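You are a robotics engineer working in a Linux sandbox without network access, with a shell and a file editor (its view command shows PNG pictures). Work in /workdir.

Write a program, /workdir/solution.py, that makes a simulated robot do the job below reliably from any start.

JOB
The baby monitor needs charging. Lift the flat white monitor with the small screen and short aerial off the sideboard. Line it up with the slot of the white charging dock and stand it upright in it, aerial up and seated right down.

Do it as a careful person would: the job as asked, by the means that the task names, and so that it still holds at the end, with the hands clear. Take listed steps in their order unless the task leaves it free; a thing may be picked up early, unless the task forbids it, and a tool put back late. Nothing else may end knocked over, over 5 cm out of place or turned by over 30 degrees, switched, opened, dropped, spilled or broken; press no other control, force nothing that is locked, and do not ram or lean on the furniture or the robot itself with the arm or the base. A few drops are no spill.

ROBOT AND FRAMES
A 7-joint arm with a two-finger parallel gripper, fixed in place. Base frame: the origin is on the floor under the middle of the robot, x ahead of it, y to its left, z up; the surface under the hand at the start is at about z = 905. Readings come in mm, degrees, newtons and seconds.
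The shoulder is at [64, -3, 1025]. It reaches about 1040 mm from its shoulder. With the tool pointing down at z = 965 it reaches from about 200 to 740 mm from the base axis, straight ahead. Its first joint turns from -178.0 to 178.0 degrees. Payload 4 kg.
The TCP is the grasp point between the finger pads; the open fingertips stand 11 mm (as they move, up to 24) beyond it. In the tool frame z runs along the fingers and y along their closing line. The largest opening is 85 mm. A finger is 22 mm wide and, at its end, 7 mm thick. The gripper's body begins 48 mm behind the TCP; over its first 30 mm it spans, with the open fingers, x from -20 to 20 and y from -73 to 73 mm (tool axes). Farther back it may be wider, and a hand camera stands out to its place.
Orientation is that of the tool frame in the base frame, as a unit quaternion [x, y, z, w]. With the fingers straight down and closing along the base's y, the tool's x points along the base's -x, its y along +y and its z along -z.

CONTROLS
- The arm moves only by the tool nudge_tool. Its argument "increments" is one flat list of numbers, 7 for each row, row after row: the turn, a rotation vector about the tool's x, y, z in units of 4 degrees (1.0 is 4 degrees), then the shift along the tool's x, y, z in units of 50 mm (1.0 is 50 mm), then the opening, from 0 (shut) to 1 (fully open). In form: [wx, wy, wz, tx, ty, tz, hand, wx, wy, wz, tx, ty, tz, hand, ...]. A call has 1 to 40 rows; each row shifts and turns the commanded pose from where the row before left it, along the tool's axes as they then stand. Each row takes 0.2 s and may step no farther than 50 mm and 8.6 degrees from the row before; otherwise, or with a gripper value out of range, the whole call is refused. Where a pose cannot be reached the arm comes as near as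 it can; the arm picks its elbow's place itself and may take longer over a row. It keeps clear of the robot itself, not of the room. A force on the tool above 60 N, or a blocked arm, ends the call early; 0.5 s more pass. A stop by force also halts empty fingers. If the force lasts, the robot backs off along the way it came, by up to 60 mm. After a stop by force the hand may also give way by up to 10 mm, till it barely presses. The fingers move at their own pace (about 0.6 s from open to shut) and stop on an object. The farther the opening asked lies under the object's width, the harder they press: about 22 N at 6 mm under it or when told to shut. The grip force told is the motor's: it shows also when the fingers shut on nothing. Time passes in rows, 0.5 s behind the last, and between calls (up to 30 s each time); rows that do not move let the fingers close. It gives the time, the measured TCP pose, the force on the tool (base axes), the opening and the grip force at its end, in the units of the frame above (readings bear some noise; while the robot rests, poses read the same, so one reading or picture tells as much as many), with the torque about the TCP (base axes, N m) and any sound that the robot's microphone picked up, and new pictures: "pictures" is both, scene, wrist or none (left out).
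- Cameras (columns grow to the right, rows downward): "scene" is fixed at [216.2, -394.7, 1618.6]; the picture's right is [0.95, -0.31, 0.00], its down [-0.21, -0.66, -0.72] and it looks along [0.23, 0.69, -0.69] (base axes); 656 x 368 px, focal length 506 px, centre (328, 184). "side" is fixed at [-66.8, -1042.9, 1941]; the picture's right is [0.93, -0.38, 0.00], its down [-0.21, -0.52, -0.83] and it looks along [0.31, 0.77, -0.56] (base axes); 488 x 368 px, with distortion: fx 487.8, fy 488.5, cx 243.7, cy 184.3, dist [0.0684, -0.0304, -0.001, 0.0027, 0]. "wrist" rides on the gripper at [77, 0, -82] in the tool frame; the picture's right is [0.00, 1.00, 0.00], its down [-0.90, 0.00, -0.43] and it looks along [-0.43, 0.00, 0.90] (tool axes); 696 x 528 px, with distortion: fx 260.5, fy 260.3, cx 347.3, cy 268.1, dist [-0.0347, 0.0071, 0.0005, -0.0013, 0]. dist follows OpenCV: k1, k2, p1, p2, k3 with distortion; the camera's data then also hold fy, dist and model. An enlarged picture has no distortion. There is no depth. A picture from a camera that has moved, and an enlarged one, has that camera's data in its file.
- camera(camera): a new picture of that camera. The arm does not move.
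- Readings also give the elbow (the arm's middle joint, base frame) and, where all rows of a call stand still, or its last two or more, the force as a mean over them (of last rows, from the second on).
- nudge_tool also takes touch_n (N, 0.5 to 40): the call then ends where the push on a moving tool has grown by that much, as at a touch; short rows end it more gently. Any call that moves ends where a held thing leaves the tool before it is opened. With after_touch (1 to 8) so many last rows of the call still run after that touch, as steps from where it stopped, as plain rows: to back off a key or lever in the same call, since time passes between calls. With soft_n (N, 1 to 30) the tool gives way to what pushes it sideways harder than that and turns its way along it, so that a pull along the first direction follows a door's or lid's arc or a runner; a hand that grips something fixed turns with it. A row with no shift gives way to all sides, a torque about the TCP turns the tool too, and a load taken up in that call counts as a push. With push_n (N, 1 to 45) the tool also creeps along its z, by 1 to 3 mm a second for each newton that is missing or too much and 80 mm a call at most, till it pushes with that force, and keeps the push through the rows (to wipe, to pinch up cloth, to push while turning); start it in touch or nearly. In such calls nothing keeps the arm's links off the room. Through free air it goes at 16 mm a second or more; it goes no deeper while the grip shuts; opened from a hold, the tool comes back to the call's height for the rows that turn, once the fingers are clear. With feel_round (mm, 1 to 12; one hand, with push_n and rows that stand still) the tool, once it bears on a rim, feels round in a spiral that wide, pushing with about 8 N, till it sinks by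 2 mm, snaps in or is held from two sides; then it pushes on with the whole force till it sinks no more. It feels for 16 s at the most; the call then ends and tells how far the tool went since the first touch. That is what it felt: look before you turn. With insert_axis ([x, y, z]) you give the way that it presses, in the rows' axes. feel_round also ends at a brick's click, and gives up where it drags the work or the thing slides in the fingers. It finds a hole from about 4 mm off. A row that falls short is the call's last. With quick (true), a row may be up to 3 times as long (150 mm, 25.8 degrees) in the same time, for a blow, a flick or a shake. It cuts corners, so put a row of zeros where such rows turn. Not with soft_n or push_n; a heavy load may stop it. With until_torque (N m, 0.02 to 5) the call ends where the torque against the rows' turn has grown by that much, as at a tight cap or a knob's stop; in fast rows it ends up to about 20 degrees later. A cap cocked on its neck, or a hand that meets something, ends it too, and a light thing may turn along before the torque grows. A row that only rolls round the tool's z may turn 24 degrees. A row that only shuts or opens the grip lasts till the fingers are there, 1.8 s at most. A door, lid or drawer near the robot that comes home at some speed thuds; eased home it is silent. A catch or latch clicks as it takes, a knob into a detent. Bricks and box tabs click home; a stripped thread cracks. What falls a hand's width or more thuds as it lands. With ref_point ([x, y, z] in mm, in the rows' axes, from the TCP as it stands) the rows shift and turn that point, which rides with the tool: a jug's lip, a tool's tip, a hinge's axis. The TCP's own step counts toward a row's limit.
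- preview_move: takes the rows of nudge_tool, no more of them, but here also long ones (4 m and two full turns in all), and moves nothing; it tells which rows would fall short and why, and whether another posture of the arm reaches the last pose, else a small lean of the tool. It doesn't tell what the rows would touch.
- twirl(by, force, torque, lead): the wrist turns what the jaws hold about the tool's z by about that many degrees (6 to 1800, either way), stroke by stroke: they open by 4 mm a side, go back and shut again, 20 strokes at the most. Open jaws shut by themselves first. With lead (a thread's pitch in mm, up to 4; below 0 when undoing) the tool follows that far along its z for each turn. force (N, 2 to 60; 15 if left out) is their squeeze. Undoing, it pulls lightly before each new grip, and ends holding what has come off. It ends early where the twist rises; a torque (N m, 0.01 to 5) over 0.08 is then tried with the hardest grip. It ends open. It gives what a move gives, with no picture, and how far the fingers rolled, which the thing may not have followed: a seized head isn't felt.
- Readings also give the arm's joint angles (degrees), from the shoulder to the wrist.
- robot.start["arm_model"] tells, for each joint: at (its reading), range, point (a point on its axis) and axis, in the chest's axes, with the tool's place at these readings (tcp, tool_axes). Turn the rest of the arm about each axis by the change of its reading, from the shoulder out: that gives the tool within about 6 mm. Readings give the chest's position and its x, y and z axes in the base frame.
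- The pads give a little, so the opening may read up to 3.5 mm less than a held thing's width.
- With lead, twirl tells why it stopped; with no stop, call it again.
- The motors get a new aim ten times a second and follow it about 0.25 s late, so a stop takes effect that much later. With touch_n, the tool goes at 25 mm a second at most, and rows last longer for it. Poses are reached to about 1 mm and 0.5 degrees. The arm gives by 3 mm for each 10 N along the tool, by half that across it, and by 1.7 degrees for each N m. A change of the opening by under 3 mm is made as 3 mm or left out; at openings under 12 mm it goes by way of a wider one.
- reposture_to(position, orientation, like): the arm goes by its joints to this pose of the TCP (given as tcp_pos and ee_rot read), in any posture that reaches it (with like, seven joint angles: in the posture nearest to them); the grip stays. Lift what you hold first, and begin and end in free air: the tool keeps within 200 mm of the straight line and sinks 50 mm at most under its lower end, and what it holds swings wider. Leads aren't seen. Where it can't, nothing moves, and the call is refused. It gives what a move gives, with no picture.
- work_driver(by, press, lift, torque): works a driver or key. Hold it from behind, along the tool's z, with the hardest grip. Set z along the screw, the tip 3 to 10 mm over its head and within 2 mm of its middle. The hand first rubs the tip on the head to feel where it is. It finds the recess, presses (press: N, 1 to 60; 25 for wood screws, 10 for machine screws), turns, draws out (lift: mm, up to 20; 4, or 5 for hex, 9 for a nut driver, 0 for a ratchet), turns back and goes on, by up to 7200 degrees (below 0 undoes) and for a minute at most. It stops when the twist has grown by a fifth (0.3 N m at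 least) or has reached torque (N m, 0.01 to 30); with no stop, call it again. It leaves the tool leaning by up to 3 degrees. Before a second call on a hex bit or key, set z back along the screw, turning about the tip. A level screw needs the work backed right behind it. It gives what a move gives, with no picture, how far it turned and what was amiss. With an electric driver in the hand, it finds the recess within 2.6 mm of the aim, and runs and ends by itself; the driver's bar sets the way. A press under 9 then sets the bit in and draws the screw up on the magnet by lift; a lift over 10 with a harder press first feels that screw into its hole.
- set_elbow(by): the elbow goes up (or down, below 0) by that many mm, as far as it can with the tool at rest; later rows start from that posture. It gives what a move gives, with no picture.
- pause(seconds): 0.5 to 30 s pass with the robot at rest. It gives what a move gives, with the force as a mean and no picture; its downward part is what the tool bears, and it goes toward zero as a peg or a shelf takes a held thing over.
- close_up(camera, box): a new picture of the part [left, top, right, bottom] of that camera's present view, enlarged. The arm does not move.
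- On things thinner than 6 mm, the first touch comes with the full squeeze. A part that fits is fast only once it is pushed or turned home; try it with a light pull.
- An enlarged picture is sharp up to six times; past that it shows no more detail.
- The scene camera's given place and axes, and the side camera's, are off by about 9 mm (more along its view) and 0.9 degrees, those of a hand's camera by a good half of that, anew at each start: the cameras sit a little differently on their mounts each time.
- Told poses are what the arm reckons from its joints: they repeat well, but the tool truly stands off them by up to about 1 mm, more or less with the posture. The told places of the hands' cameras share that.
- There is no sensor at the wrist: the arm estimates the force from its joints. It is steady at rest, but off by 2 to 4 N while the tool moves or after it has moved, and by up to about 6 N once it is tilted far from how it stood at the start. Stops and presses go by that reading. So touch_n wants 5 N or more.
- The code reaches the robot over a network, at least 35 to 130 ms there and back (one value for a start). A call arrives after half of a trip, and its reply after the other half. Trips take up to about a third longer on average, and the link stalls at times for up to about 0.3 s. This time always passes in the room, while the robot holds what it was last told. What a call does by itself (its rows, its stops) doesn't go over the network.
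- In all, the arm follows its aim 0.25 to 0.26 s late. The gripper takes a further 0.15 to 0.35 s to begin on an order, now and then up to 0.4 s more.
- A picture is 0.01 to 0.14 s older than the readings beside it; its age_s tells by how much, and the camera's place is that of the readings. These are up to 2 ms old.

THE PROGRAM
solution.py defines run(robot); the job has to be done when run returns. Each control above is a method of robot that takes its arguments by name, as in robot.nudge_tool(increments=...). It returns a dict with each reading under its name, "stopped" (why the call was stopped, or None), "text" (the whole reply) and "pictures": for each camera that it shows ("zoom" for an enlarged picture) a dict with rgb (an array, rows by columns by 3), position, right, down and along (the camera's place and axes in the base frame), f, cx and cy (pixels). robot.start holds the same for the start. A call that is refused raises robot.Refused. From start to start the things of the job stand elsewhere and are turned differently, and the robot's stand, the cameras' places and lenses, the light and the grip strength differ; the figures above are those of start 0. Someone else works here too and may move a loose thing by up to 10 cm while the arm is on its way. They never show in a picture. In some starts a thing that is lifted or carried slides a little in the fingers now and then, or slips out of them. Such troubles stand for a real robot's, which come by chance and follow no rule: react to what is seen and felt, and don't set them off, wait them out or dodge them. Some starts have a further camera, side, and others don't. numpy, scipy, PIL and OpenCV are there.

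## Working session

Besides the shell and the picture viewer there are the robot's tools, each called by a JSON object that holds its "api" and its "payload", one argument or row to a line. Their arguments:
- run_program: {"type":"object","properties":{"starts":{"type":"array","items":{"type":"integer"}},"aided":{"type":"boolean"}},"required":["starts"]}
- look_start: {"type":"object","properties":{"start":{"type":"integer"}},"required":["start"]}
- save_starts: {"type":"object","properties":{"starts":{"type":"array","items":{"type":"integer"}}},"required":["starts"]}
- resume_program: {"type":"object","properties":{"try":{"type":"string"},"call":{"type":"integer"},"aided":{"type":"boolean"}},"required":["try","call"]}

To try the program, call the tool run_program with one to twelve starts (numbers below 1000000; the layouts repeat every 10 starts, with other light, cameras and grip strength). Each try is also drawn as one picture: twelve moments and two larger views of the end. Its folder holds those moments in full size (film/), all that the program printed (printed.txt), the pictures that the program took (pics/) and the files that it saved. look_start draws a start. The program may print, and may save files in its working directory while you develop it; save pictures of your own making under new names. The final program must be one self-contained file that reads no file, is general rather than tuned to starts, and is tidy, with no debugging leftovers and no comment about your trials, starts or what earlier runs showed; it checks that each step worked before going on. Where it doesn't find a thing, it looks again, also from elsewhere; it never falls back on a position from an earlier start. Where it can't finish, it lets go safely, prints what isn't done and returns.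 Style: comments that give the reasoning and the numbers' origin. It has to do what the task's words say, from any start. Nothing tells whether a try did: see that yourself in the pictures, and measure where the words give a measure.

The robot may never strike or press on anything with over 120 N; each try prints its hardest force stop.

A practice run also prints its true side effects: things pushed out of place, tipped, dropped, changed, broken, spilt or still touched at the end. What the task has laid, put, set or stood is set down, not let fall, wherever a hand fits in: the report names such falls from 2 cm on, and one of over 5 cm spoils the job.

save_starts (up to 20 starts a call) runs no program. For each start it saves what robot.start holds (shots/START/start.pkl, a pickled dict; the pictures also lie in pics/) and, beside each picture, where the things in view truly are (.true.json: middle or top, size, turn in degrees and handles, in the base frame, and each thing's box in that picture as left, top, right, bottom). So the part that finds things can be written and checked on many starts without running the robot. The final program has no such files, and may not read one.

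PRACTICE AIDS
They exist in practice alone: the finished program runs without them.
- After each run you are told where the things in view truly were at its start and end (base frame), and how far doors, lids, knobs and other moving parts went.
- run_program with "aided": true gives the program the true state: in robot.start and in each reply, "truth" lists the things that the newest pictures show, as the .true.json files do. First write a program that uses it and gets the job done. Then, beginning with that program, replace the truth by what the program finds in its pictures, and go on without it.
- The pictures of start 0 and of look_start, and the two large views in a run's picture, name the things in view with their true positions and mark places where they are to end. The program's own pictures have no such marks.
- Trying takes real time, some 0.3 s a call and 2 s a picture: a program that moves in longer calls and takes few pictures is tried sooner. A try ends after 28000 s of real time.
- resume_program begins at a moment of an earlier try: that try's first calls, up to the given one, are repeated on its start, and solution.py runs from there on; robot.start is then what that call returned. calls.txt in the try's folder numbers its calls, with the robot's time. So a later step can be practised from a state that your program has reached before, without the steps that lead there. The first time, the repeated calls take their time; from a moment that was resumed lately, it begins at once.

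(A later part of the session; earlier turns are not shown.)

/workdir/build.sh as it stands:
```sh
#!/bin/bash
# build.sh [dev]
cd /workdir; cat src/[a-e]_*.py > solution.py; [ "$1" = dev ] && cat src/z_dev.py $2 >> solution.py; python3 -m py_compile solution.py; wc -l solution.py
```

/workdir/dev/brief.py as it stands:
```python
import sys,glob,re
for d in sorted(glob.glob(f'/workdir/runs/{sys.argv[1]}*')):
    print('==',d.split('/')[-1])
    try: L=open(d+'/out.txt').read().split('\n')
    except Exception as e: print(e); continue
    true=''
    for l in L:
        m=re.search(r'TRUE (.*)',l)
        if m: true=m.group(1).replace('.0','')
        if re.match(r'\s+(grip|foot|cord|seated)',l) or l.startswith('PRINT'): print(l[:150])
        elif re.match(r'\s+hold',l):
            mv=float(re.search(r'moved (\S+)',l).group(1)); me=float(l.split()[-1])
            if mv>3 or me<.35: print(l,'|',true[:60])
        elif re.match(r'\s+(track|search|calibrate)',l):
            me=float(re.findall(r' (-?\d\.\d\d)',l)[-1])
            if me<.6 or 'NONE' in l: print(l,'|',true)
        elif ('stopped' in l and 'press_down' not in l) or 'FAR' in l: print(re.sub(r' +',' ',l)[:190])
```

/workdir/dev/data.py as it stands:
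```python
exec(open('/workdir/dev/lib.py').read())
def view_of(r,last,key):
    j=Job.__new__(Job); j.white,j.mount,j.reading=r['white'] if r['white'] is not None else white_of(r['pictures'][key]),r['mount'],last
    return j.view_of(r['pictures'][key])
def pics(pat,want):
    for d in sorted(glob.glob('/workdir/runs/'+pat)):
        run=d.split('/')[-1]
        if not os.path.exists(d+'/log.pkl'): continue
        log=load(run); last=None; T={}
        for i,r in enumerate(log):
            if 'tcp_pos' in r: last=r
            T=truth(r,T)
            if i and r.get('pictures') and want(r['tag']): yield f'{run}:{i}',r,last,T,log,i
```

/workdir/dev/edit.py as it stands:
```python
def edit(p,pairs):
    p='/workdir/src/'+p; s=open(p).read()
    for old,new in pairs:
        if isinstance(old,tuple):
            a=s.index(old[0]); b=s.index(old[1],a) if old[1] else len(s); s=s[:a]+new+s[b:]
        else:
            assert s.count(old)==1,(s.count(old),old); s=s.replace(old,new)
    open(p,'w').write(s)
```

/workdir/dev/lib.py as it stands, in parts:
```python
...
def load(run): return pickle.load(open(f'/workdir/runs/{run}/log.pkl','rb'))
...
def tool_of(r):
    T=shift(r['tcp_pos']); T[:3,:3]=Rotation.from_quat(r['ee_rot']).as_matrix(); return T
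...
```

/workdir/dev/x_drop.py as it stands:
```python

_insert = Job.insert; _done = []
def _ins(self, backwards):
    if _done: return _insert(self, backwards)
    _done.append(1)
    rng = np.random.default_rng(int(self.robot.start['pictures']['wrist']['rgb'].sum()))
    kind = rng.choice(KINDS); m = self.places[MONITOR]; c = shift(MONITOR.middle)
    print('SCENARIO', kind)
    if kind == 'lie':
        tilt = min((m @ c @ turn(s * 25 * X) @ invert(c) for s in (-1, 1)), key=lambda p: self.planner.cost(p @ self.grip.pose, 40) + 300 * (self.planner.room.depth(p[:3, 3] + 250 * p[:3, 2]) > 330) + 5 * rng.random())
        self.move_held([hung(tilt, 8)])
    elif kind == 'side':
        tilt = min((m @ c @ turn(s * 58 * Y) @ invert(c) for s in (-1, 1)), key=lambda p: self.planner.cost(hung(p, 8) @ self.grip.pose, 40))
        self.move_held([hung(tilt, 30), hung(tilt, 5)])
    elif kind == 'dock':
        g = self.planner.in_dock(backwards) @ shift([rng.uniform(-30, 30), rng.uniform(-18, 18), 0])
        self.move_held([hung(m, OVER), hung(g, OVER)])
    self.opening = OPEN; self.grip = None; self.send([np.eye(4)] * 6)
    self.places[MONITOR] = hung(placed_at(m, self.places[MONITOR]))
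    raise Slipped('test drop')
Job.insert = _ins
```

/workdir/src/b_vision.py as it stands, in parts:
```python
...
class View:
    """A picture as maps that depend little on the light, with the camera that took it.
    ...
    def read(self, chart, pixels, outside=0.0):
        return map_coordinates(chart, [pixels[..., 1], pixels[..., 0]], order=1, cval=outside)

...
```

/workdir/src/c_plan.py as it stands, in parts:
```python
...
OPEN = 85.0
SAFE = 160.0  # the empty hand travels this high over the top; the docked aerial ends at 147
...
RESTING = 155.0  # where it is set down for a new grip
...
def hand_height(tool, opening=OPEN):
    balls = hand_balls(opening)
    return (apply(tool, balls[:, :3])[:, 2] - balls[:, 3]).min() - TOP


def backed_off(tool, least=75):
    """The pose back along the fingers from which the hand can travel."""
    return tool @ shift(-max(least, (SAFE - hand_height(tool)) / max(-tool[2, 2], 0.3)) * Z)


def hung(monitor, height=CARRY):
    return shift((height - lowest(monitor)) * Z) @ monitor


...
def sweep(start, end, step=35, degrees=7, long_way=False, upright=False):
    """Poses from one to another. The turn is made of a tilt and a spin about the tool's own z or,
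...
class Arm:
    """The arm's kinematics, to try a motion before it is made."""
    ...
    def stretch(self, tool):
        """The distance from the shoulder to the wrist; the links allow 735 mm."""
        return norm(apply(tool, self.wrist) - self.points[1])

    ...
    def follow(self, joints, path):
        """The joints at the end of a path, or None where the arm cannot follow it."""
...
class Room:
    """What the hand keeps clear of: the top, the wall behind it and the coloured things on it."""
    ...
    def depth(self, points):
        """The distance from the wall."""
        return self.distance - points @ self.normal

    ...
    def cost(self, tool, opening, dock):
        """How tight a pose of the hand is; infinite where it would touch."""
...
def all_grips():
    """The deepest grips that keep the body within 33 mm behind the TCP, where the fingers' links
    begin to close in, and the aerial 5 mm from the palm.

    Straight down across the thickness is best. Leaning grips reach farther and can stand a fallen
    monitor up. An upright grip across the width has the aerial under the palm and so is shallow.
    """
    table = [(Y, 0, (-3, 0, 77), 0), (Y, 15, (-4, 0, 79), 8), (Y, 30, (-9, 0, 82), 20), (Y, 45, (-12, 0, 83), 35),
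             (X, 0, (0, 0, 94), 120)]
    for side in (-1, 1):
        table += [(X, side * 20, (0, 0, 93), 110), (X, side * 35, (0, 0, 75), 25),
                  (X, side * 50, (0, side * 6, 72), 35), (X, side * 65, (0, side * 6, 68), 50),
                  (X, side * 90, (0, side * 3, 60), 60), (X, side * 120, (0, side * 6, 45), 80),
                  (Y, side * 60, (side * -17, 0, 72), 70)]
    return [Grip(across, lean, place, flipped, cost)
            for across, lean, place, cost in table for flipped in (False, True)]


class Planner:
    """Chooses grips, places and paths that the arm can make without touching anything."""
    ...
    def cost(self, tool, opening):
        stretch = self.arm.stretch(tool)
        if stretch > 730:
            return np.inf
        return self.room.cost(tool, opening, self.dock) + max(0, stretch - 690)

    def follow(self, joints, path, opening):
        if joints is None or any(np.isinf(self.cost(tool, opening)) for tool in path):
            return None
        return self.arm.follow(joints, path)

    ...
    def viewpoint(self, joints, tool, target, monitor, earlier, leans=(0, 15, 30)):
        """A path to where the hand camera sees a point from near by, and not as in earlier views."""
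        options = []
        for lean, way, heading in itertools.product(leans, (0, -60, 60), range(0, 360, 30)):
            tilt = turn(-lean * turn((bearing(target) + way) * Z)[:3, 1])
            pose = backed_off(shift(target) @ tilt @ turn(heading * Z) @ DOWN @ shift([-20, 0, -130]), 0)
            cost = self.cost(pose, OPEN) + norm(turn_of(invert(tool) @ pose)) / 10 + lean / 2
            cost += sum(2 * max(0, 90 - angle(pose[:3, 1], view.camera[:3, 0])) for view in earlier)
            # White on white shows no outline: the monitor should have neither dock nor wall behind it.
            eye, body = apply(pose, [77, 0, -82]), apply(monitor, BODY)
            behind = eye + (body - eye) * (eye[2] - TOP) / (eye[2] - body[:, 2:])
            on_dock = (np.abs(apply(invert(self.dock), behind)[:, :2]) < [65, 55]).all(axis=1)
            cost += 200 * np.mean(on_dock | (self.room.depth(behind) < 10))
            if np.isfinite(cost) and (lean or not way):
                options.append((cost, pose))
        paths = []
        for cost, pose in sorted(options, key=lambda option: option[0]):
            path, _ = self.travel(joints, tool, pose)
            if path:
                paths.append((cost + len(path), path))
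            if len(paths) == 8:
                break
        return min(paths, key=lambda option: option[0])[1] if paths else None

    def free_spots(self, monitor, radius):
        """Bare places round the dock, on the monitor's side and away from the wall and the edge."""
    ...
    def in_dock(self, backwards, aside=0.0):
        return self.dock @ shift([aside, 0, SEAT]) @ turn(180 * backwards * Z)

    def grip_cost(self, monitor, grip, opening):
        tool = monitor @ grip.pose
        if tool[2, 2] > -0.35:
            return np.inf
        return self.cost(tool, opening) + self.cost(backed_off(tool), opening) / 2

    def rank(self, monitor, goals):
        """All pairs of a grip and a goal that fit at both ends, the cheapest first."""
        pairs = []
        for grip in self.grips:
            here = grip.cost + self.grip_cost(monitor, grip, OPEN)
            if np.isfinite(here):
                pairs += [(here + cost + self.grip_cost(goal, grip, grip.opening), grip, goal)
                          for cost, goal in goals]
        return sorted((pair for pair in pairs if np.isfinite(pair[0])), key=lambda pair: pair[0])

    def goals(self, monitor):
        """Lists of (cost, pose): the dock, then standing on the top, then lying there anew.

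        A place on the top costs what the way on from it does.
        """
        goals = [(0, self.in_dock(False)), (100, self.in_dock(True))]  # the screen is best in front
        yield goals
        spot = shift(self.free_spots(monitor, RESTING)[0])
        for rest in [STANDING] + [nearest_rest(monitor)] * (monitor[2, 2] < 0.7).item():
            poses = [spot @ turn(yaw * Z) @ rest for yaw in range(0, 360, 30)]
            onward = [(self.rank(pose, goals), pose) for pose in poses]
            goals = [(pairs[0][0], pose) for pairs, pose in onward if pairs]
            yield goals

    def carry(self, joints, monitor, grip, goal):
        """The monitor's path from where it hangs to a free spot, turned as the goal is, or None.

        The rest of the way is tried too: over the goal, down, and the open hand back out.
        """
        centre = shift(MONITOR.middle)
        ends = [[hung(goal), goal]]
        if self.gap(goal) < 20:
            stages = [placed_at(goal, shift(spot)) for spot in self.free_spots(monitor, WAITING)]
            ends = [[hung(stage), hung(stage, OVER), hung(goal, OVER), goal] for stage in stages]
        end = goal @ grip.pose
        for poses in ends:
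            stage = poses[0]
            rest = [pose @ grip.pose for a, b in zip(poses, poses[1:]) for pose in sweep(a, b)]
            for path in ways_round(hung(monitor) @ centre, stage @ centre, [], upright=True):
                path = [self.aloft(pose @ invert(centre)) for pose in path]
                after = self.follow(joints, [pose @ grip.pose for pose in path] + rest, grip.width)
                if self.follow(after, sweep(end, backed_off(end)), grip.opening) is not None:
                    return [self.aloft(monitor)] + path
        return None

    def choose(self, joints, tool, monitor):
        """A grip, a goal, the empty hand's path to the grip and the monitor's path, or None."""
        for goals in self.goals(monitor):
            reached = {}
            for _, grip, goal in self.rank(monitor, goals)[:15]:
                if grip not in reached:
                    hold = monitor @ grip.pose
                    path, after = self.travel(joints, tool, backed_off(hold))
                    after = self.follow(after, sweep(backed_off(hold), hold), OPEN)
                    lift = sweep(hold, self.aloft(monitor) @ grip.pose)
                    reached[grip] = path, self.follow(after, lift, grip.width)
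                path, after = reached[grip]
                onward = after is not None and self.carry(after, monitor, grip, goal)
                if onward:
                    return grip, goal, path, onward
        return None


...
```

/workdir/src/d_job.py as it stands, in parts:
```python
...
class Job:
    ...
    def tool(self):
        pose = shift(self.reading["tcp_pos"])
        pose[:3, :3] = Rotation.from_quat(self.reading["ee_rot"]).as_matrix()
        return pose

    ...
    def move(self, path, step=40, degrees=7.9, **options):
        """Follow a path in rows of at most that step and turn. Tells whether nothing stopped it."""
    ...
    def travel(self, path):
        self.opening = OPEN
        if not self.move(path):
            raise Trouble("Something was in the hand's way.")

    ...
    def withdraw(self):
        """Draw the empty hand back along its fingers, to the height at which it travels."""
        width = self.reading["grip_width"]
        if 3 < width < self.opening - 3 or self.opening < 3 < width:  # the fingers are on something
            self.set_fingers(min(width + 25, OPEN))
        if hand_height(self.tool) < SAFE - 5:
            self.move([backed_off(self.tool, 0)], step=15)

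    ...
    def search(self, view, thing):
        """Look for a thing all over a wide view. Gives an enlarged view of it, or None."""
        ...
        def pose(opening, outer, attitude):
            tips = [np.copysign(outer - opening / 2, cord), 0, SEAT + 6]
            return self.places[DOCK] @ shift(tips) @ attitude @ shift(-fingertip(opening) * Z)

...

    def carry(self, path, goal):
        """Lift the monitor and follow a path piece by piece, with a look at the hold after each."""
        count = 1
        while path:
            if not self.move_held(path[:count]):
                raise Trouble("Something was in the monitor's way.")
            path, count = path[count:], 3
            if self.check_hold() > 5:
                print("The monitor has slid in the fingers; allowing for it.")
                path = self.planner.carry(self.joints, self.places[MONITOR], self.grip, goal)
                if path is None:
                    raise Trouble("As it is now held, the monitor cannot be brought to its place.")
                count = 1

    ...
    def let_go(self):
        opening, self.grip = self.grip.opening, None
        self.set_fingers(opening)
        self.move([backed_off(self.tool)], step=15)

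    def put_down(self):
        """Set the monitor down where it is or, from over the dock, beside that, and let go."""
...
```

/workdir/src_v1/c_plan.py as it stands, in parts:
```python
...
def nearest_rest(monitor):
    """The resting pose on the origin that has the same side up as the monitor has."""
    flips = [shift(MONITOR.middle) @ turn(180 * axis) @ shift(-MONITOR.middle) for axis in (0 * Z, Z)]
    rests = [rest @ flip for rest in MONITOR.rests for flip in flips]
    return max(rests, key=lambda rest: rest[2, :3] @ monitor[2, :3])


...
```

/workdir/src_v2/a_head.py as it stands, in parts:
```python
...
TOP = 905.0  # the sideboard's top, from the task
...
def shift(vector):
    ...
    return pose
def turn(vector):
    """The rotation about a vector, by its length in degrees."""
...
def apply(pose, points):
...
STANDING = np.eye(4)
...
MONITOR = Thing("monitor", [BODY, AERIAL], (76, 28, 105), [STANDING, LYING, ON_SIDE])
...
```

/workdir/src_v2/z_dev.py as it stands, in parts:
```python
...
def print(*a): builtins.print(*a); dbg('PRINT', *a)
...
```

```bash
cd /workdir && python3 dev/brief.py 018 | cut -c1-170; sed -n '/grip 76/,$p' runs/018_start46/out.txt | cut -c1-200; cat dev/t_plan.py
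```

```text
== 018_start41
      cord None
      grip 28 [-3.  0. 77.] [ 0.  0. -1.] [-1.  0. -0.]
PRINT SCENARIO dock
PRINT test drop
      search monitor [568.7 139.9  35.1] yaw 37.6 tilt 0.2 NONE 0.95 | m [496, 1, 919] yaw -110 tilt 90 foot 0 d [571, 127, 920] 38
      seated False [-100.1 -107.9   14. ] yaw -147.9 tilt 90.0
      cord None
      grip 76 [ 0.  6. 72.] [-0.  -0.8 -0.6] [ 0.   0.6 -0.8]
      foot 12.3
      seated True [ 1.5 -1.2 12. ] yaw -0.7 tilt 0.0
PRINT The monitor stands in its dock, seated right down.
== 018_start42
      cord None
      grip 28 [-3.  0. 77.] [ 0.  0. -1.] [-1.  0. -0.]
PRINT SCENARIO dock
PRINT test drop
      seated False [-0.8 22.3 29.6] yaw -8.0 tilt 0.1
      grip 28 [-3.  0. 77.] [-0.  0. -1.] [ 1. -0. -0.]
      foot 10.8
      seated True [ 0.5 -0.6 12. ] yaw -0.6 tilt 0.0
PRINT The monitor stands in its dock, seated right down.
== 018_start43
      cord None
      grip 28 [-4.  0. 79.] [ 0.3  0.  -1. ] [-1.   0.  -0.3]
PRINT SCENARIO dock
PRINT test drop
      seated False [  -8.1 -117.8   14.4] yaw 0.9 tilt 70.4
PRINT The monitor is not in its dock: there is no way to take the monitor where it is
== 018_start45
      cord None
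      grip 28 [-3.  0. 77.] [ 0.  0. -1.] [-1.  0. -0.]
PRINT SCENARIO dock
PRINT test drop
      seated False [-19.5 -40.7  25.2] yaw 16.2 tilt 95.0
      track monitor [546.2 119.8  25.2] yaw 55.5 tilt 95.0  0.39 | m [603, 81, 922] yaw 56 tilt 94 foot -2 d [535, 162, 920] 40
      grip 76 [ 0.  3. 60.] [-0. -1.  0.] [ 0. -0. -1.]
      hold [-0.2  5.8 57. ] [-0. -1.  0.] foot 47.1 moved 4.1 merit 0.76 | m [604, 81, 970] yaw 56 tilt 94 foot 46 d [535, 162, 920] 40
      foot -0.9
      seated False [ -34.7 -208.4   14. ] yaw 170.2 tilt 90.0
      cord None
      grip 76 [ 0.  6. 72.] [-0.  -0.8 -0.6] [ 0.   0.6 -0.8]
      hold [-0.3  8.3 73.4] [ 0.  -0.8 -0.6] foot 32.2 moved 3.5 merit 0.95 | m [609, 35, 953] yaw -150 tilt 90 foot 34 d [535, 162, 920] 
      foot 9.1
      seated True [ 0.5 -1.3 12. ] yaw -0.5 tilt 0.0
PRINT The monitor stands in its dock, seated right down.
== 018_start46
      cord None
      track monitor [ 678.9 -265.4    0. ] yaw 128.0 tilt 0.0  0.59 | m [680, -265, 972] yaw 127 tilt 0 foot 0 d [589, 152, 920] 98
      grip 76 [ 0.  6. 72.] [-0.  -0.8 -0.6] [ 0.   0.6 -0.8]
 24 carry/move_held t=40.8 n=12 p=[631. -96. 108.3] F=[0.3, 0.9, 0.4] w=59.5 q=[ -68 35 -60 110 -17 9 -122] stopped in row 10: the held thing left the tool; the command 
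PRINT The monitor slipped out of the fingers.
      seated False [-240.9  -22.2   14. ] yaw 6.9 tilt 90.0
      cord None
PRINT The monitor is not in its dock: there is no way to take the monitor where it is
== 018_start48
      cord None
      track monitor [ 701.3 -181.8    0. ] yaw -152.7 tilt 0.0  0.49 | m [701, -180, 972] yaw -153 tilt 0 foot 0 d [538, 163, 920] 173
      grip 76 [ 0. -6. 72.] [ 0.   0.8 -0.6] [-0.  -0.6 -0.8]
      hold [-0.3 -2.9 74.6] [-0.   0.7 -0.7] foot 32.1 moved 6.1 merit 0.51 | m [700, -180, 1006] yaw -152 tilt 0 foot 33 d [538, 163, 920
PRINT The monitor has slid in the fingers; allowing for it.
PRINT As it is now held, the monitor cannot be brought to its place.
      foot -0.8
      seated False [-200.   320.5    0. ] yaw 34.6 tilt 0.0
      cord None
      grip 28 [17.  0. 72.] [-0.9  0.  -0.5] [ 0.5 -0.  -0.9]
      hold [17.6 -0.5 73.1] [-0.9  0.  -0.5] foot 31.7 moved 4.5 merit 0.69 | m [701, -183, 1007] yaw -159 tilt 0 foot 34 d [538, 163, 920
      hold [11.2 -0.4 70.7] [-0.8 -0.  -0.6] foot 35.3 moved 14.6 merit 0.65 | m [661, -94, 1008] yaw -165 tilt 3 foot 34 d [538, 163, 920]
PRINT The monitor has slid in the fingers; allowing for it.
PRINT SCENARIO dock
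PRINT test drop
      seated False [-18.3  13.7  31.4] yaw 3.1 tilt 15.8
      grip 76 [ 0.  0. 75.] [-0.  -0.6 -0.8] [ 0.   0.8 -0.6]
      foot 11.1
      seated True [ 0.7 -0.2 12. ] yaw 0.5 tilt 0.0
PRINT The monitor stands in its dock, seated right down.
      grip 76 [ 0.  6. 72.] [-0.  -0.8 -0.6] [ 0.   0.6 -0.8]
 20 carry/move_held                    t=33.1 n=4 p=[ 674.1 -268.9  107.4] F=[-0.2, -0.5, -2.2] w=78.1 q=[ -67   57  -58   63   -2   58 -107]   
 21 carry/check_hold                   camera TRUE m [680.0, -265.0, 1008.0] yaw 133.0 tilt 1 foot 35.0 d [589.0, 152.0, 920.0] 98.0
      hold [-0.4  7.3 72.4] [ 0.  -0.8 -0.6] foot 34.6 moved 2.9 merit 0.60
 22 carry/move_held                    t=37.4 n=12 p=[ 648.7 -174.2  107.4] F=[-1.0, 1.2, -2.4] w=78.1 q=[ -72   45  -60   94   -9   28 -114]   
 23 carry/check_hold                   camera TRUE m [655.0, -171.0, 1008.0] yaw 122.0 tilt 1 foot 35.0 d [589.0, 152.0, 920.0] 98.0
      hold [-0.5  7.5 72.4] [ 0.  -0.8 -0.6] foot 34.9 moved 0.4 merit 0.64
 24 carry/move_held                    t=40.8 n=12 p=[631.  -96.  108.3] F=[0.3, 0.9, 0.4] w=59.5 q=[ -68   35  -60  110  -17    9 -122] stopped in row 10: the held thing left the tool; the command  
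PRINT The monitor slipped out of the fingers.
 25 seated/withdraw/set_fingers        t=42.7 n=2 p=[631.1 -96.1 108.2] F=[0.2, 0.2, 0.1] w=84.8 q=[ -68   35  -60  110  -17    9 -122]   
 26 seated/withdraw                    t=45.3 n=10 p=[ 523.1 -131.8  198.2] F=[-1.1, 0.7, 1.7] w=84.8 q=[-105   26  -86  112  -21   29 -117]   
 27 seated/locate/view_closely/travel  t=47.3 n=6 p=[ 633.9 -111.2  219.1] F=[-0.1, -1.0, -0.2] w=84.8 q=[ -33   40  -42   43   14   95 -147]   
 28 seated/locate/view_closely         camera TRUE m [709.0, -66.0, 919.0] yaw 105.0 tilt 90 foot 0.0 d [589.0, 152.0, 920.0] 98.0
 29 seated/locate/search/enlarge       close_up TRUE m [709.0, -66.0, 919.0] yaw 105.0 tilt 90 foot 0.0 d [589.0, 152.0, 920.0] 98.0
      search monitor [643.4 -84.1  14. ] yaw 104.8 tilt 90.0  0.75
      seated False [-240.9  -22.2   14. ] yaw 6.9 tilt 90.0
 30 locate/view_closely/travel         t=53.2 n=9 p=[599.1 170.2 172.7] F=[-1.4, 0.0, -0.3] w=84.8 q=[   2   42  -41   48   26   98 -151]   
 31 locate/view_closely                camera TRUE m [709.0, -66.0, 919.0] yaw 105.0 tilt 90 foot 0.0 d [589.0, 152.0, 920.0] 98.0
 32 locate/search/enlarge              close_up TRUE m [709.0, -66.0, 919.0] yaw 105.0 tilt 90 foot 0.0 d [589.0, 152.0, 920.0] 98.0
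      search dock [588.3 151.9   0. ] yaw 97.9 tilt 0.0  0.97
      cord None
 33 overviews/go_up_to                 t=56.0 n=6 p=[432.9 121.7 279.8] F=[1.0, -2.4, 0.2] w=84.8 q=[ -16   16  -49   67   12  101 -150]   
 34 overviews/go_up_to                 t=58.9 n=0 p=[446.3 -59.1 320.2] F=[0.4, 3.1, -1.0] w=84.8 q=[ -20   -1  -10   78   -1   86 -138]   
 35 overviews                          camera TRUE m [709.0, -66.0, 919.0] yaw 105.0 tilt 90 foot 0.0 d [589.0, 152.0, 920.0] 98.0
 36 overviews/go_up_to                 t=59.9 n=1 p=[446.6 -58.7 319.9] F=[0.4, 3.2, -1.0] w=84.8 q=[ -20   -1  -10   78   -1   86 -138]   
 37 overviews/go_up_to                 t=74.6 n=0 p=[446.6 -58.8 320.2] F=[-0.4, 0.4, -2.1] w=84.8 q=[-13  -1  -4  78  -1  86 142]   
 38 overviews                          camera TRUE m [709.0, -66.0, 919.0] yaw 105.0 tilt 90 foot 0.0 d [589.0, 152.0, 920.0] 98.0
PRINT The monitor is not in its dock: there is no way to take the monitor where it is
exec(open('/workdir/dev/data.py').read())
kind=sys.argv[1]; N=int(sys.argv[2]); rng=np.random.default_rng(int(sys.argv[3]))
runs=['013_start0','013_start1','012_start2']+[f'013_start{k}' for k in range(3,10)]
if len(sys.argv)>4: runs=[runs[int(k)] for k in sys.argv[4]]
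for run in runs:
    log=load(run); k=max(i for i,r in enumerate(log) if r['tag']=='survey/overviews'); c=[i for i,r in enumerate(log) if r['tag']=='travel' or r['tag'].startswith('clear')][0]
    r=log[c]; wide=View(log[k]['pictures']['wrist'],r['white'],r['mount']); D,M=r['places']['dock'],r['places']['monitor']
    room=Room(wide,D,M); arm=Arm(log[0]); rs=log[k-1]; res=[]
    for n in range(N):
        P=Planner(arm,room,D)
        while True:
            spot=P.free_spots(M,WAITING)[0]; u=rng.random()
            p=M[:3,3]*u+spot*(1-u)+np.r_[rng.normal(0,45,2),0]
            rest={'s':STANDING,'l':[LYING,shift([0,-52.5,14])@turn(-90*X)][n%2],'o':[ON_SIDE,shift([52.5,0,38])@turn(-90*Y)][n%2]}[kind]
            m=on_top(p[0],p[1],rng.uniform(0,360))@rest
            if 110<P.gap(m) and 60<room.depth(p)<410: break
        if kind=='s' and n==0: m=M
        m0=m; chain=[]; t0=time.time()
        for st in range(4):
            ch=P.choose(np.array(rs['joint angles']),tool_of(rs),m)
            if ch is None: chain.append('FAIL'); break
            g,goal=ch[:2]; m=goal
            chain.append(f"{g.width}/{angle(g.pose[:3,2],-Z):.0f}"+('D' if P.gap(m)<20 else 'S' if m[2,2]>.9 else 'L'))
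            if P.gap(m)<20: break
        else: chain.append('LOOP')
        mid=apply(m0,MONITOR.middle)
        res.append('>'.join(chain)+(f"[r{norm(mid[:2]):.0f} gap{P.gap(m0):.0f} top{(bearing(m0[:3,2] if kind!='s' else m0[:3,0])-bearing(mid)+180)%360-180:.0f}]" if chain[-1] in('FAIL','LOOP') else '')+(f'({time.time()-t0:.0f}s)' if time.time()-t0>15 else ''))
    print(run[-1],' '.join(res),flush=True)
```

View /workdir/runs/018_start46/film.png

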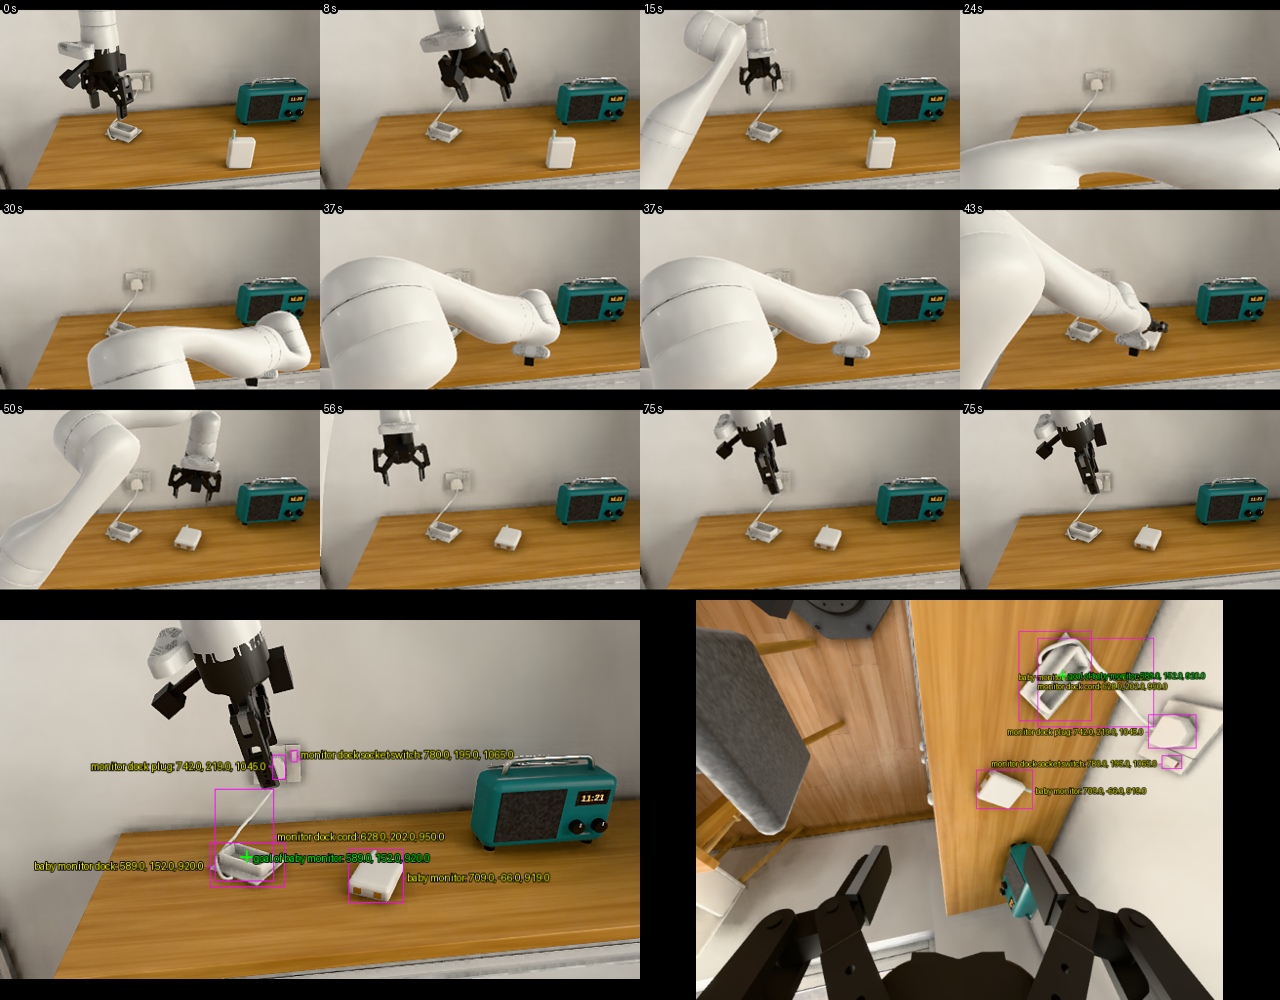

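```bash
cd /workdir && cat > dev/t_stuck.py <<'E'
exec(open('/workdir/dev/data.py').read())
log=load(sys.argv[1]); k=max(i for i,r in enumerate(log) if r['tag']=='survey/overviews'); c=[i for i,r in enumerate(log) if r['tag']=='travel' or r['tag'].startswith('clear')][0]
r=log[c]; wide=View(log[k]['pictures']['wrist'],r['white'],r['mount']); D,M=r['places']['dock'],r['places']['monitor']
room=Room(wide,D,M); arm=Arm(log[0]); P=Planner(arm,room,D)
last=[r for r in log if 'tcp_pos' in r][-1]; m=log[-1]['places']['monitor']; J=np.array(last['joint angles']); T=tool_of(last)
print('wall',room.normal,room.distance,'depth',room.depth(m[:3,3]),'spots',P.free_spots(m,RESTING), len(room.clutter))
for g in P.grips:
    c=P.grip_cost(m,g,OPEN); t=m@g.pose
    if t[2,2]<-.35: print(g.width,g.pose[:3,2],g.pose[:3,0],c,'stretch',round(arm.stretch(t)),round(arm.stretch(backed_off(t))),'room',room.cost(t,OPEN,D),room.cost(backed_off(t),OPEN,D))
for goals in P.goals(m):
    print('goals',len(goals),'pairs',len(P.rank(m,goals)))
    for c,g,goal in P.rank(m,goals)[:15]:
        hold=m@g.pose; path,after=P.travel(J,T,backed_off(hold)); a2=P.follow(after,sweep(backed_off(hold),hold),OPEN)
        print('  ',round(c),g.width,g.pose[:3,2],g.pose[:3,0],'travel',after is not None,'down',a2 is not None,'carry',a2 is not None and P.carry(a2,m,g,goal) is not None)
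print(P.choose(J,T,m) is not None)
E
python3 dev/t_stuck.py 018_start46; python3 dev/t_stuck.py 018_start43
```

```text
wall [0.71 0.7  0.  ] 694.2513641460392 depth 293.75179049079406 spots [array([665.99,  17.22, 905.  ]), array([615.4 ,  -1.19, 905.  ]), array([707.22,  51.83, 905.  ])] 108
76 [ 0.   -0.57 -0.82] [-0.   -0.82  0.57] inf stretch 909 1200 room inf inf
76 [-0.   -0.57 -0.82] [ 0.    0.82 -0.57] inf stretch 909 1153 room inf inf
76 [ 0.   -0.77 -0.64] [-0.   -0.64  0.77] inf stretch 861 1019 room inf inf
76 [-0.   -0.77 -0.64] [ 0.    0.64 -0.77] inf stretch 861 1019 room inf inf
76 [ 0.   -0.91 -0.42] [-0.   -0.42  0.91] inf stretch 802 914 room 0 inf
76 [-0.   -0.91 -0.42] [ 0.    0.42 -0.91] inf stretch 802 914 room 0 inf
76 [ 0. -1. -0.] [-0. -0.  1.] inf stretch 682 744 room 0 0
76 [-0. -1.  0.] [ 0. -0. -1.] inf stretch 682 744 room 0 0
76 [ 0.   -0.87  0.5 ] [-0.    0.5   0.87] 0.0 stretch 523 529 room 0 0
76 [-0.   -0.87  0.5 ] [ 0.   -0.5  -0.87] 0.0 stretch 523 529 room 0 0
goals 2 pairs 0
goals 12 pairs 0
goals 6 pairs 0
False
wall [0.7  0.72 0.  ] 688.6459510510477 depth 96.7663070517035 spots [array([615.32,  79.02, 905.  ]), array([564.74,  97.43, 905.  ]), array([669.15,  79.02, 905.  ])] 244
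76 [ 0.    0.34 -0.94] [-0.   -0.94 -0.34] inf stretch 599 664 room inf inf
76 [-0.    0.34 -0.94] [0.   0.94 0.34] inf stretch 599 678 room inf inf
76 [ 0.    0.57 -0.82] [-0.   -0.82 -0.57] inf stretch 616 668 room inf inf
76 [-0.    0.57 -0.82] [0.   0.82 0.57] inf stretch 615 668 room inf inf
76 [ 0.    0.77 -0.64] [-0.   -0.64 -0.77] inf stretch 642 692 room inf inf
76 [-0.    0.77 -0.64] [0.   0.64 0.77] inf stretch 642 692 room inf inf
76 [ 0.    0.91 -0.42] [-0.   -0.42 -0.91] inf stretch 671 726 room inf inf
76 [-0.    0.91 -0.42] [0.   0.42 0.91] inf stretch 671 726 room inf inf
76 [0. 1. 0.] [-0.  0. -1.] inf stretch 722 801 room 74.24470772322024 71.90850670861414
76 [-0.  1. -0.] [0. 0. 1.] inf stretch 722 800 room 74.24470772322024 71.90850670861414
76 [0.   0.87 0.5 ] [-0.    0.5  -0.87] inf stretch 785 953 room 64.85670306462748 35.81136401945059
76 [-0.    0.87  0.5 ] [ 0.   -0.5   0.87] inf stretch 785 933 room 64.85670306462748 39.01897787357757
goals 2 pairs 0
goals 12 pairs 0
goals 6 pairs 0
False
```

```bash
cd /workdir && python3 - <<'E'
exec(open('dev/edit.py').read())
edit('c_plan.py',[
(('def backed_off','def hung'),'''def backed_off(tool, height=SAFE, least=0.0):
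    """The pose back along the fingers at which the hand has a height over the top."""
    return tool @ shift(-max(least, (height - hand_height(tool)) / max(-tool[2, 2], 0.3)) * Z)


def clear_of(monitor, tool):
    """The pose back along the fingers at which the hand has left the monitor and is higher than it."""
    highest = apply(monitor, MONITOR.points)[:, 2].max() - TOP
    return backed_off(tool, np.clip(highest + 25, 80, SAFE), least=75)


'''),
("shift([-20, 0, -130]), 0)","shift([-20, 0, -130]))"),
("self.cost(backed_off(tool), opening) / 2","self.cost(clear_of(monitor, tool), opening) / 2"),
("sweep(end, backed_off(end))","sweep(end, clear_of(goal, end))"),
("""                    path, after = self.travel(joints, tool, backed_off(hold))
                    after = self.follow(after, sweep(backed_off(hold), hold), OPEN)
""","""                    path, after = self.travel(joints, tool, clear_of(monitor, hold))
                    after = self.follow(after, sweep(clear_of(monitor, hold), hold), OPEN)
"""),
("""                  (X, side * 90, (0, side * 3, 60), 60), (X, side * 120, (0, side * 6, 45), 80),
""","""                  (X, side * 78, (0, side * 4, 64), 55), (X, side * 90, (0, side * 3, 60), 60),
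                  (X, side * 105, (0, side * 4, 52), 70), (X, side * 120, (0, side * 6, 45), 80),
"""),
(('    def rank','    def carry'),'''    def rank(self, monitor, goals):
        """All pairs of a grip and a goal that fit at both ends, the cheapest first."""
        pairs = []
        for grip in self.grips:
            here = grip.cost + self.grip_cost(monitor, grip, OPEN)
            if np.isfinite(here):
                pairs += [(here + cost + self.grip_cost(goal, grip, grip.opening), grip, goal)
                          for cost, goal in goals]
        return sorted((pair for pair in pairs if np.isfinite(pair[0])), key=lambda pair: pair[0])

    def goals(self, monitor):
        """Lists of (cost, pose), each one grip farther from the end than the one before: in the
        dock, standing on the top and, for a fallen monitor, lying there in a handier way.

        A place on the top costs what the way on from it does.
        """
        goals = [(0, self.in_dock(False)), (100, self.in_dock(True))]  # the screen is best in front
        yield goals
        spots = list(enumerate(self.free_spots(monitor, RESTING)))
        fallen = [nearest_rest(monitor)] if monitor[2, 2] < 0.7 else []
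        onward = dict.fromkeys(self.grips, np.inf)
        for rest in [STANDING] + 2 * fallen:
            for grip, (cost, goal) in itertools.product(self.grips, goals):
                onward[grip] = min(onward[grip], grip.cost + cost + self.grip_cost(goal, grip, grip.opening))
            goals = []
            for (order, spot), yaw in itertools.product(spots, range(0, 360, 30)):
                pose = shift(spot) @ turn(yaw * Z) @ rest
                cost = min(onward[grip] + self.grip_cost(pose, grip, OPEN) for grip in self.grips)
                if np.isfinite(cost):
                    goals.append((cost + 30 * order, pose))
            yield goals

'''),
])
edit('d_job.py',[
("self.move([backed_off(self.tool, 0)], step=15)","self.move([backed_off(self.tool)], step=15)"),
("""        self.move([backed_off(self.tool)], step=15)

    def put_down""","""        self.move([clear_of(self.places[MONITOR], self.tool)], step=15)

    def put_down"""),
])
E
sed -i 's/backed_off(hold)/clear_of(m,hold)/g; s/backed_off(t)/clear_of(m,t)/g' dev/t_stuck.py
grep -n "backed_off" src/*.py; time python3 dev/t_stuck.py 018_start46 | grep -v "^  " ; python3 dev/t_stuck.py 018_start43 | grep -v "^  "
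```

```text
src/c_plan.py:35:def backed_off(tool, height=SAFE, least=0.0):
src/c_plan.py:43:    return backed_off(tool, np.clip(highest + 25, 80, SAFE), least=75)
src/c_plan.py:263:            pose = backed_off(shift(target) @ tilt @ turn(heading * Z) @ DOWN @ shift([-20, 0, -130]))
src/d_job.py:78:            self.move([backed_off(self.tool)], step=15)
src/d_job.py:277:        attitudes.sort(key=lambda attitude: self.planner.cost(backed_off(pose(wide, 56, attitude)), OPEN)
src/d_job.py:281:            path, after = self.planner.travel(self.joints, self.tool, backed_off(down))
wall [0.71 0.7  0.  ] 694.2513641460392 depth 293.75179049079406 spots [array([665.99,  17.22, 905.  ]), array([615.4 ,  -1.19, 905.  ]), array([707.22,  51.83, 905.  ])] 108
76 [ 0.   -0.57 -0.82] [-0.   -0.82  0.57] inf stretch 909 1075 room inf inf
76 [-0.   -0.57 -0.82] [ 0.    0.82 -0.57] inf stretch 909 1029 room inf inf
76 [ 0.   -0.77 -0.64] [-0.   -0.64  0.77] inf stretch 861 935 room inf inf
76 [-0.   -0.77 -0.64] [ 0.    0.64 -0.77] inf stretch 861 935 room inf inf
76 [ 0.   -0.91 -0.42] [-0.   -0.42  0.91] inf stretch 802 853 room 0 48.628671534426985
76 [-0.   -0.91 -0.42] [ 0.    0.42 -0.91] inf stretch 802 853 room 0 48.62867153442676
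76 [ 0.   -0.98 -0.21] [-0.   -0.21  0.98] inf stretch 742 780 room 0 0
76 [-0.   -0.98 -0.21] [ 0.    0.21 -0.98] inf stretch 742 780 room 0 0
76 [ 0. -1. -0.] [-0. -0.  1.] 9.24549788752745 stretch 682 708 room 0 0
76 [-0. -1.  0.] [ 0. -0. -1.] 9.200211376061645 stretch 682 708 room 0 0
76 [ 0.   -0.97  0.26] [-0.    0.26  0.97] 0.0 stretch 602 614 room 0 0
76 [-0.   -0.97  0.26] [ 0.   -0.26 -0.97] 0.0 stretch 602 614 room 0 0
76 [ 0.   -0.87  0.5 ] [-0.    0.5   0.87] 0.0 stretch 523 518 room 0 0
76 [-0.   -0.87  0.5 ] [ 0.   -0.5  -0.87] 0.0 stretch 523 518 room 0 0
goals 2 pairs 0
goals 36 pairs 0
goals 22 pairs 82
goals 36 pairs 164
True
wall [0.7  0.72 0.  ] 688.6459510510477 depth 96.7663070517035 spots [array([615.32,  79.02, 905.  ]), array([564.74,  97.43, 905.  ]), array([669.15,  79.02, 905.  ])] 244
76 [ 0.    0.34 -0.94] [-0.   -0.94 -0.34] inf stretch 599 621 room inf inf
76 [-0.    0.34 -0.94] [0.   0.94 0.34] inf stretch 599 630 room inf inf
76 [ 0.    0.57 -0.82] [-0.   -0.82 -0.57] inf stretch 616 635 room inf inf
76 [-0.    0.57 -0.82] [0.   0.82 0.57] inf stretch 615 635 room inf inf
76 [ 0.    0.77 -0.64] [-0.   -0.64 -0.77] inf stretch 642 666 room inf inf
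76 [-0.    0.77 -0.64] [0.   0.64 0.77] inf stretch 642 665 room inf inf
76 [ 0.    0.91 -0.42] [-0.   -0.42 -0.91] inf stretch 671 700 room inf inf
76 [-0.    0.91 -0.42] [0.   0.42 0.91] inf stretch 671 700 room inf inf
76 [ 0.    0.98 -0.21] [-0.   -0.21 -0.98] inf stretch 697 731 room 77.92223949870345 inf
76 [-0.    0.98 -0.21] [0.   0.21 0.98] inf stretch 697 730 room 77.92223949870345 inf
76 [0. 1. 0.] [-0.  0. -1.] inf stretch 722 760 room 74.24470772322024 73.04914064495779
76 [-0.  1. -0.] [0. 0. 1.] inf stretch 722 760 room 74.24470772322024 73.04914064495802
76 [0.   0.97 0.26] [-0.    0.26 -0.97] inf stretch 755 802 room 69.06134738541118 63.284003857779
76 [-0.    0.97  0.26] [ 0.   -0.26  0.97] inf stretch 755 802 room 69.06134738541118 63.284003857779
76 [0.   0.87 0.5 ] [-0.    0.5  -0.87] inf stretch 785 872 room 64.85670306462748 49.05453512691838
76 [-0.    0.87  0.5 ] [ 0.   -0.5   0.87] inf stretch 785 853 room 64.85670306462748 52.26214898104536
goals 2 pairs 0
goals 35 pairs 0
goals 22 pairs 0
goals 36 pairs 0
False
real	0m3.276s
user	0m3.411s
sys	0m0.056s
```

```bash
cd /workdir && sed -i 's/rng.normal(0,45,2)/rng.normal(0,55,2)/; s/range(4):/range(5):/' dev/t_plan.py && export OMP_NUM_THREADS=1 && (timeout 560 python3 dev/t_plan.py l 14 5 01234 > /tmp/p1.txt & timeout 560 python3 dev/t_plan.py l 14 6 56789 > /tmp/p2.txt; wait); cat /tmp/p1.txt /tmp/p2.txt
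```

```text
0 76/65S>28/0D 76/50D 76/90L>76/50D 76/90L>76/50D 76/50D 76/50D 76/50D 76/50D 76/78L>76/50D 76/65S>28/0D 76/90L>76/50D 76/50D 76/50D 76/78L>76/50D
1 76/78L>76/50D 76/90L>76/50D 76/50D 76/50D 76/50D 76/50D 76/50D 76/50D 76/50D 76/50D 76/90L>76/50D 76/65D 76/50D 76/50D
2 76/50D 76/65D 76/65D 76/65D 76/50D 76/78L>76/50D 76/50D 76/65D 76/65D 76/90L>76/50D 76/50D 76/50D 76/65D 76/50D
3 76/50S>28/30D 76/50S>28/15D 76/50S>28/30D 76/78L>76/50S>28/15D 76/50S>28/30D 76/65S>28/15D 76/65S>28/30D 76/50S>28/15D 76/50S>28/30D 76/50S>28/15D 76/65S>28/15D 76/50S>28/15D 76/50S>28/30D 76/50S>28/15D
4 76/65D 76/50D 76/65D 76/90L>76/50D 76/50D 76/65D 76/65D 76/90L>76/50D 76/90L>76/50D 76/50D 76/90L>76/50D 76/50D 76/50D 76/50D
5 76/90L>76/50D 76/50D 76/50D 76/78L>76/50D 76/105L>76/50D 76/50D 76/50D 76/50D 76/50D 76/50D 76/50D 76/50D 76/50D 76/50D
6 76/50D 76/105L>76/50D 76/50D 76/50D 76/90L>76/50D 76/105L>76/50D 76/50D 76/50D 76/50D 76/50D 76/50D 76/90L>76/50D 76/65S>28/0D 76/90L>76/50D
7 76/78L>76/50D 76/50D 76/50D 76/105L>76/50D 76/50D 76/50D 76/50D 76/50D 76/105L>76/50D 76/105L>76/50D 76/90L>76/50D 76/50D 76/65D 76/50D
8 76/50D 76/65D 76/65D 76/50D 76/90L>76/50D 76/78L>76/50D 76/90L>76/50D 76/120L>76/50D 76/50D 76/105L>76/50D 76/50D 76/50D 76/65D 76/90L>76/50D
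9 76/65S>28/0D 76/50D 76/50D 76/50D 76/50D 76/78L>76/50D 76/90L>76/50D 76/50D 76/50D 76/50D 76/50D 76/50D 76/90L>76/50D 76/50D
```

```bash
cd /workdir && python3 - <<'E'
import glob,re,numpy as np
for d in sorted(glob.glob('runs/01[1-8]*')):
    try: L=open(d+'/out.txt').read().split('\n')
    except: continue
    ms=[];ds=[];held=False
    for l in L:
        if 'grip ' in l: held=True
        m=re.search(r'TRUE m \[(.*?)\]',l)
        if m and not held: ms.append(eval(m.group(1)))
        m=re.search(r' d \[(.*?)\]',l)
        if m: ds.append(eval(m.group(1)))
    a=np.ptp(ms,axis=0).max() if ms else -1; b=np.ptp(ds,axis=0).max() if ds else -1
    if a>2 or b>2: print(d,a,b)
E
(echo "KINDS=['side']"; cat dev/x_drop.py) > /tmp/x.py; ./build.sh dev /tmp/x.py
```

```text
runs/013_start9 0.0 4.0
runs/014_start29 0.0 3.0
runs/016_start39 0.0 4.0
runs/017_start41 0.0 92.0
1355 solution.py
```

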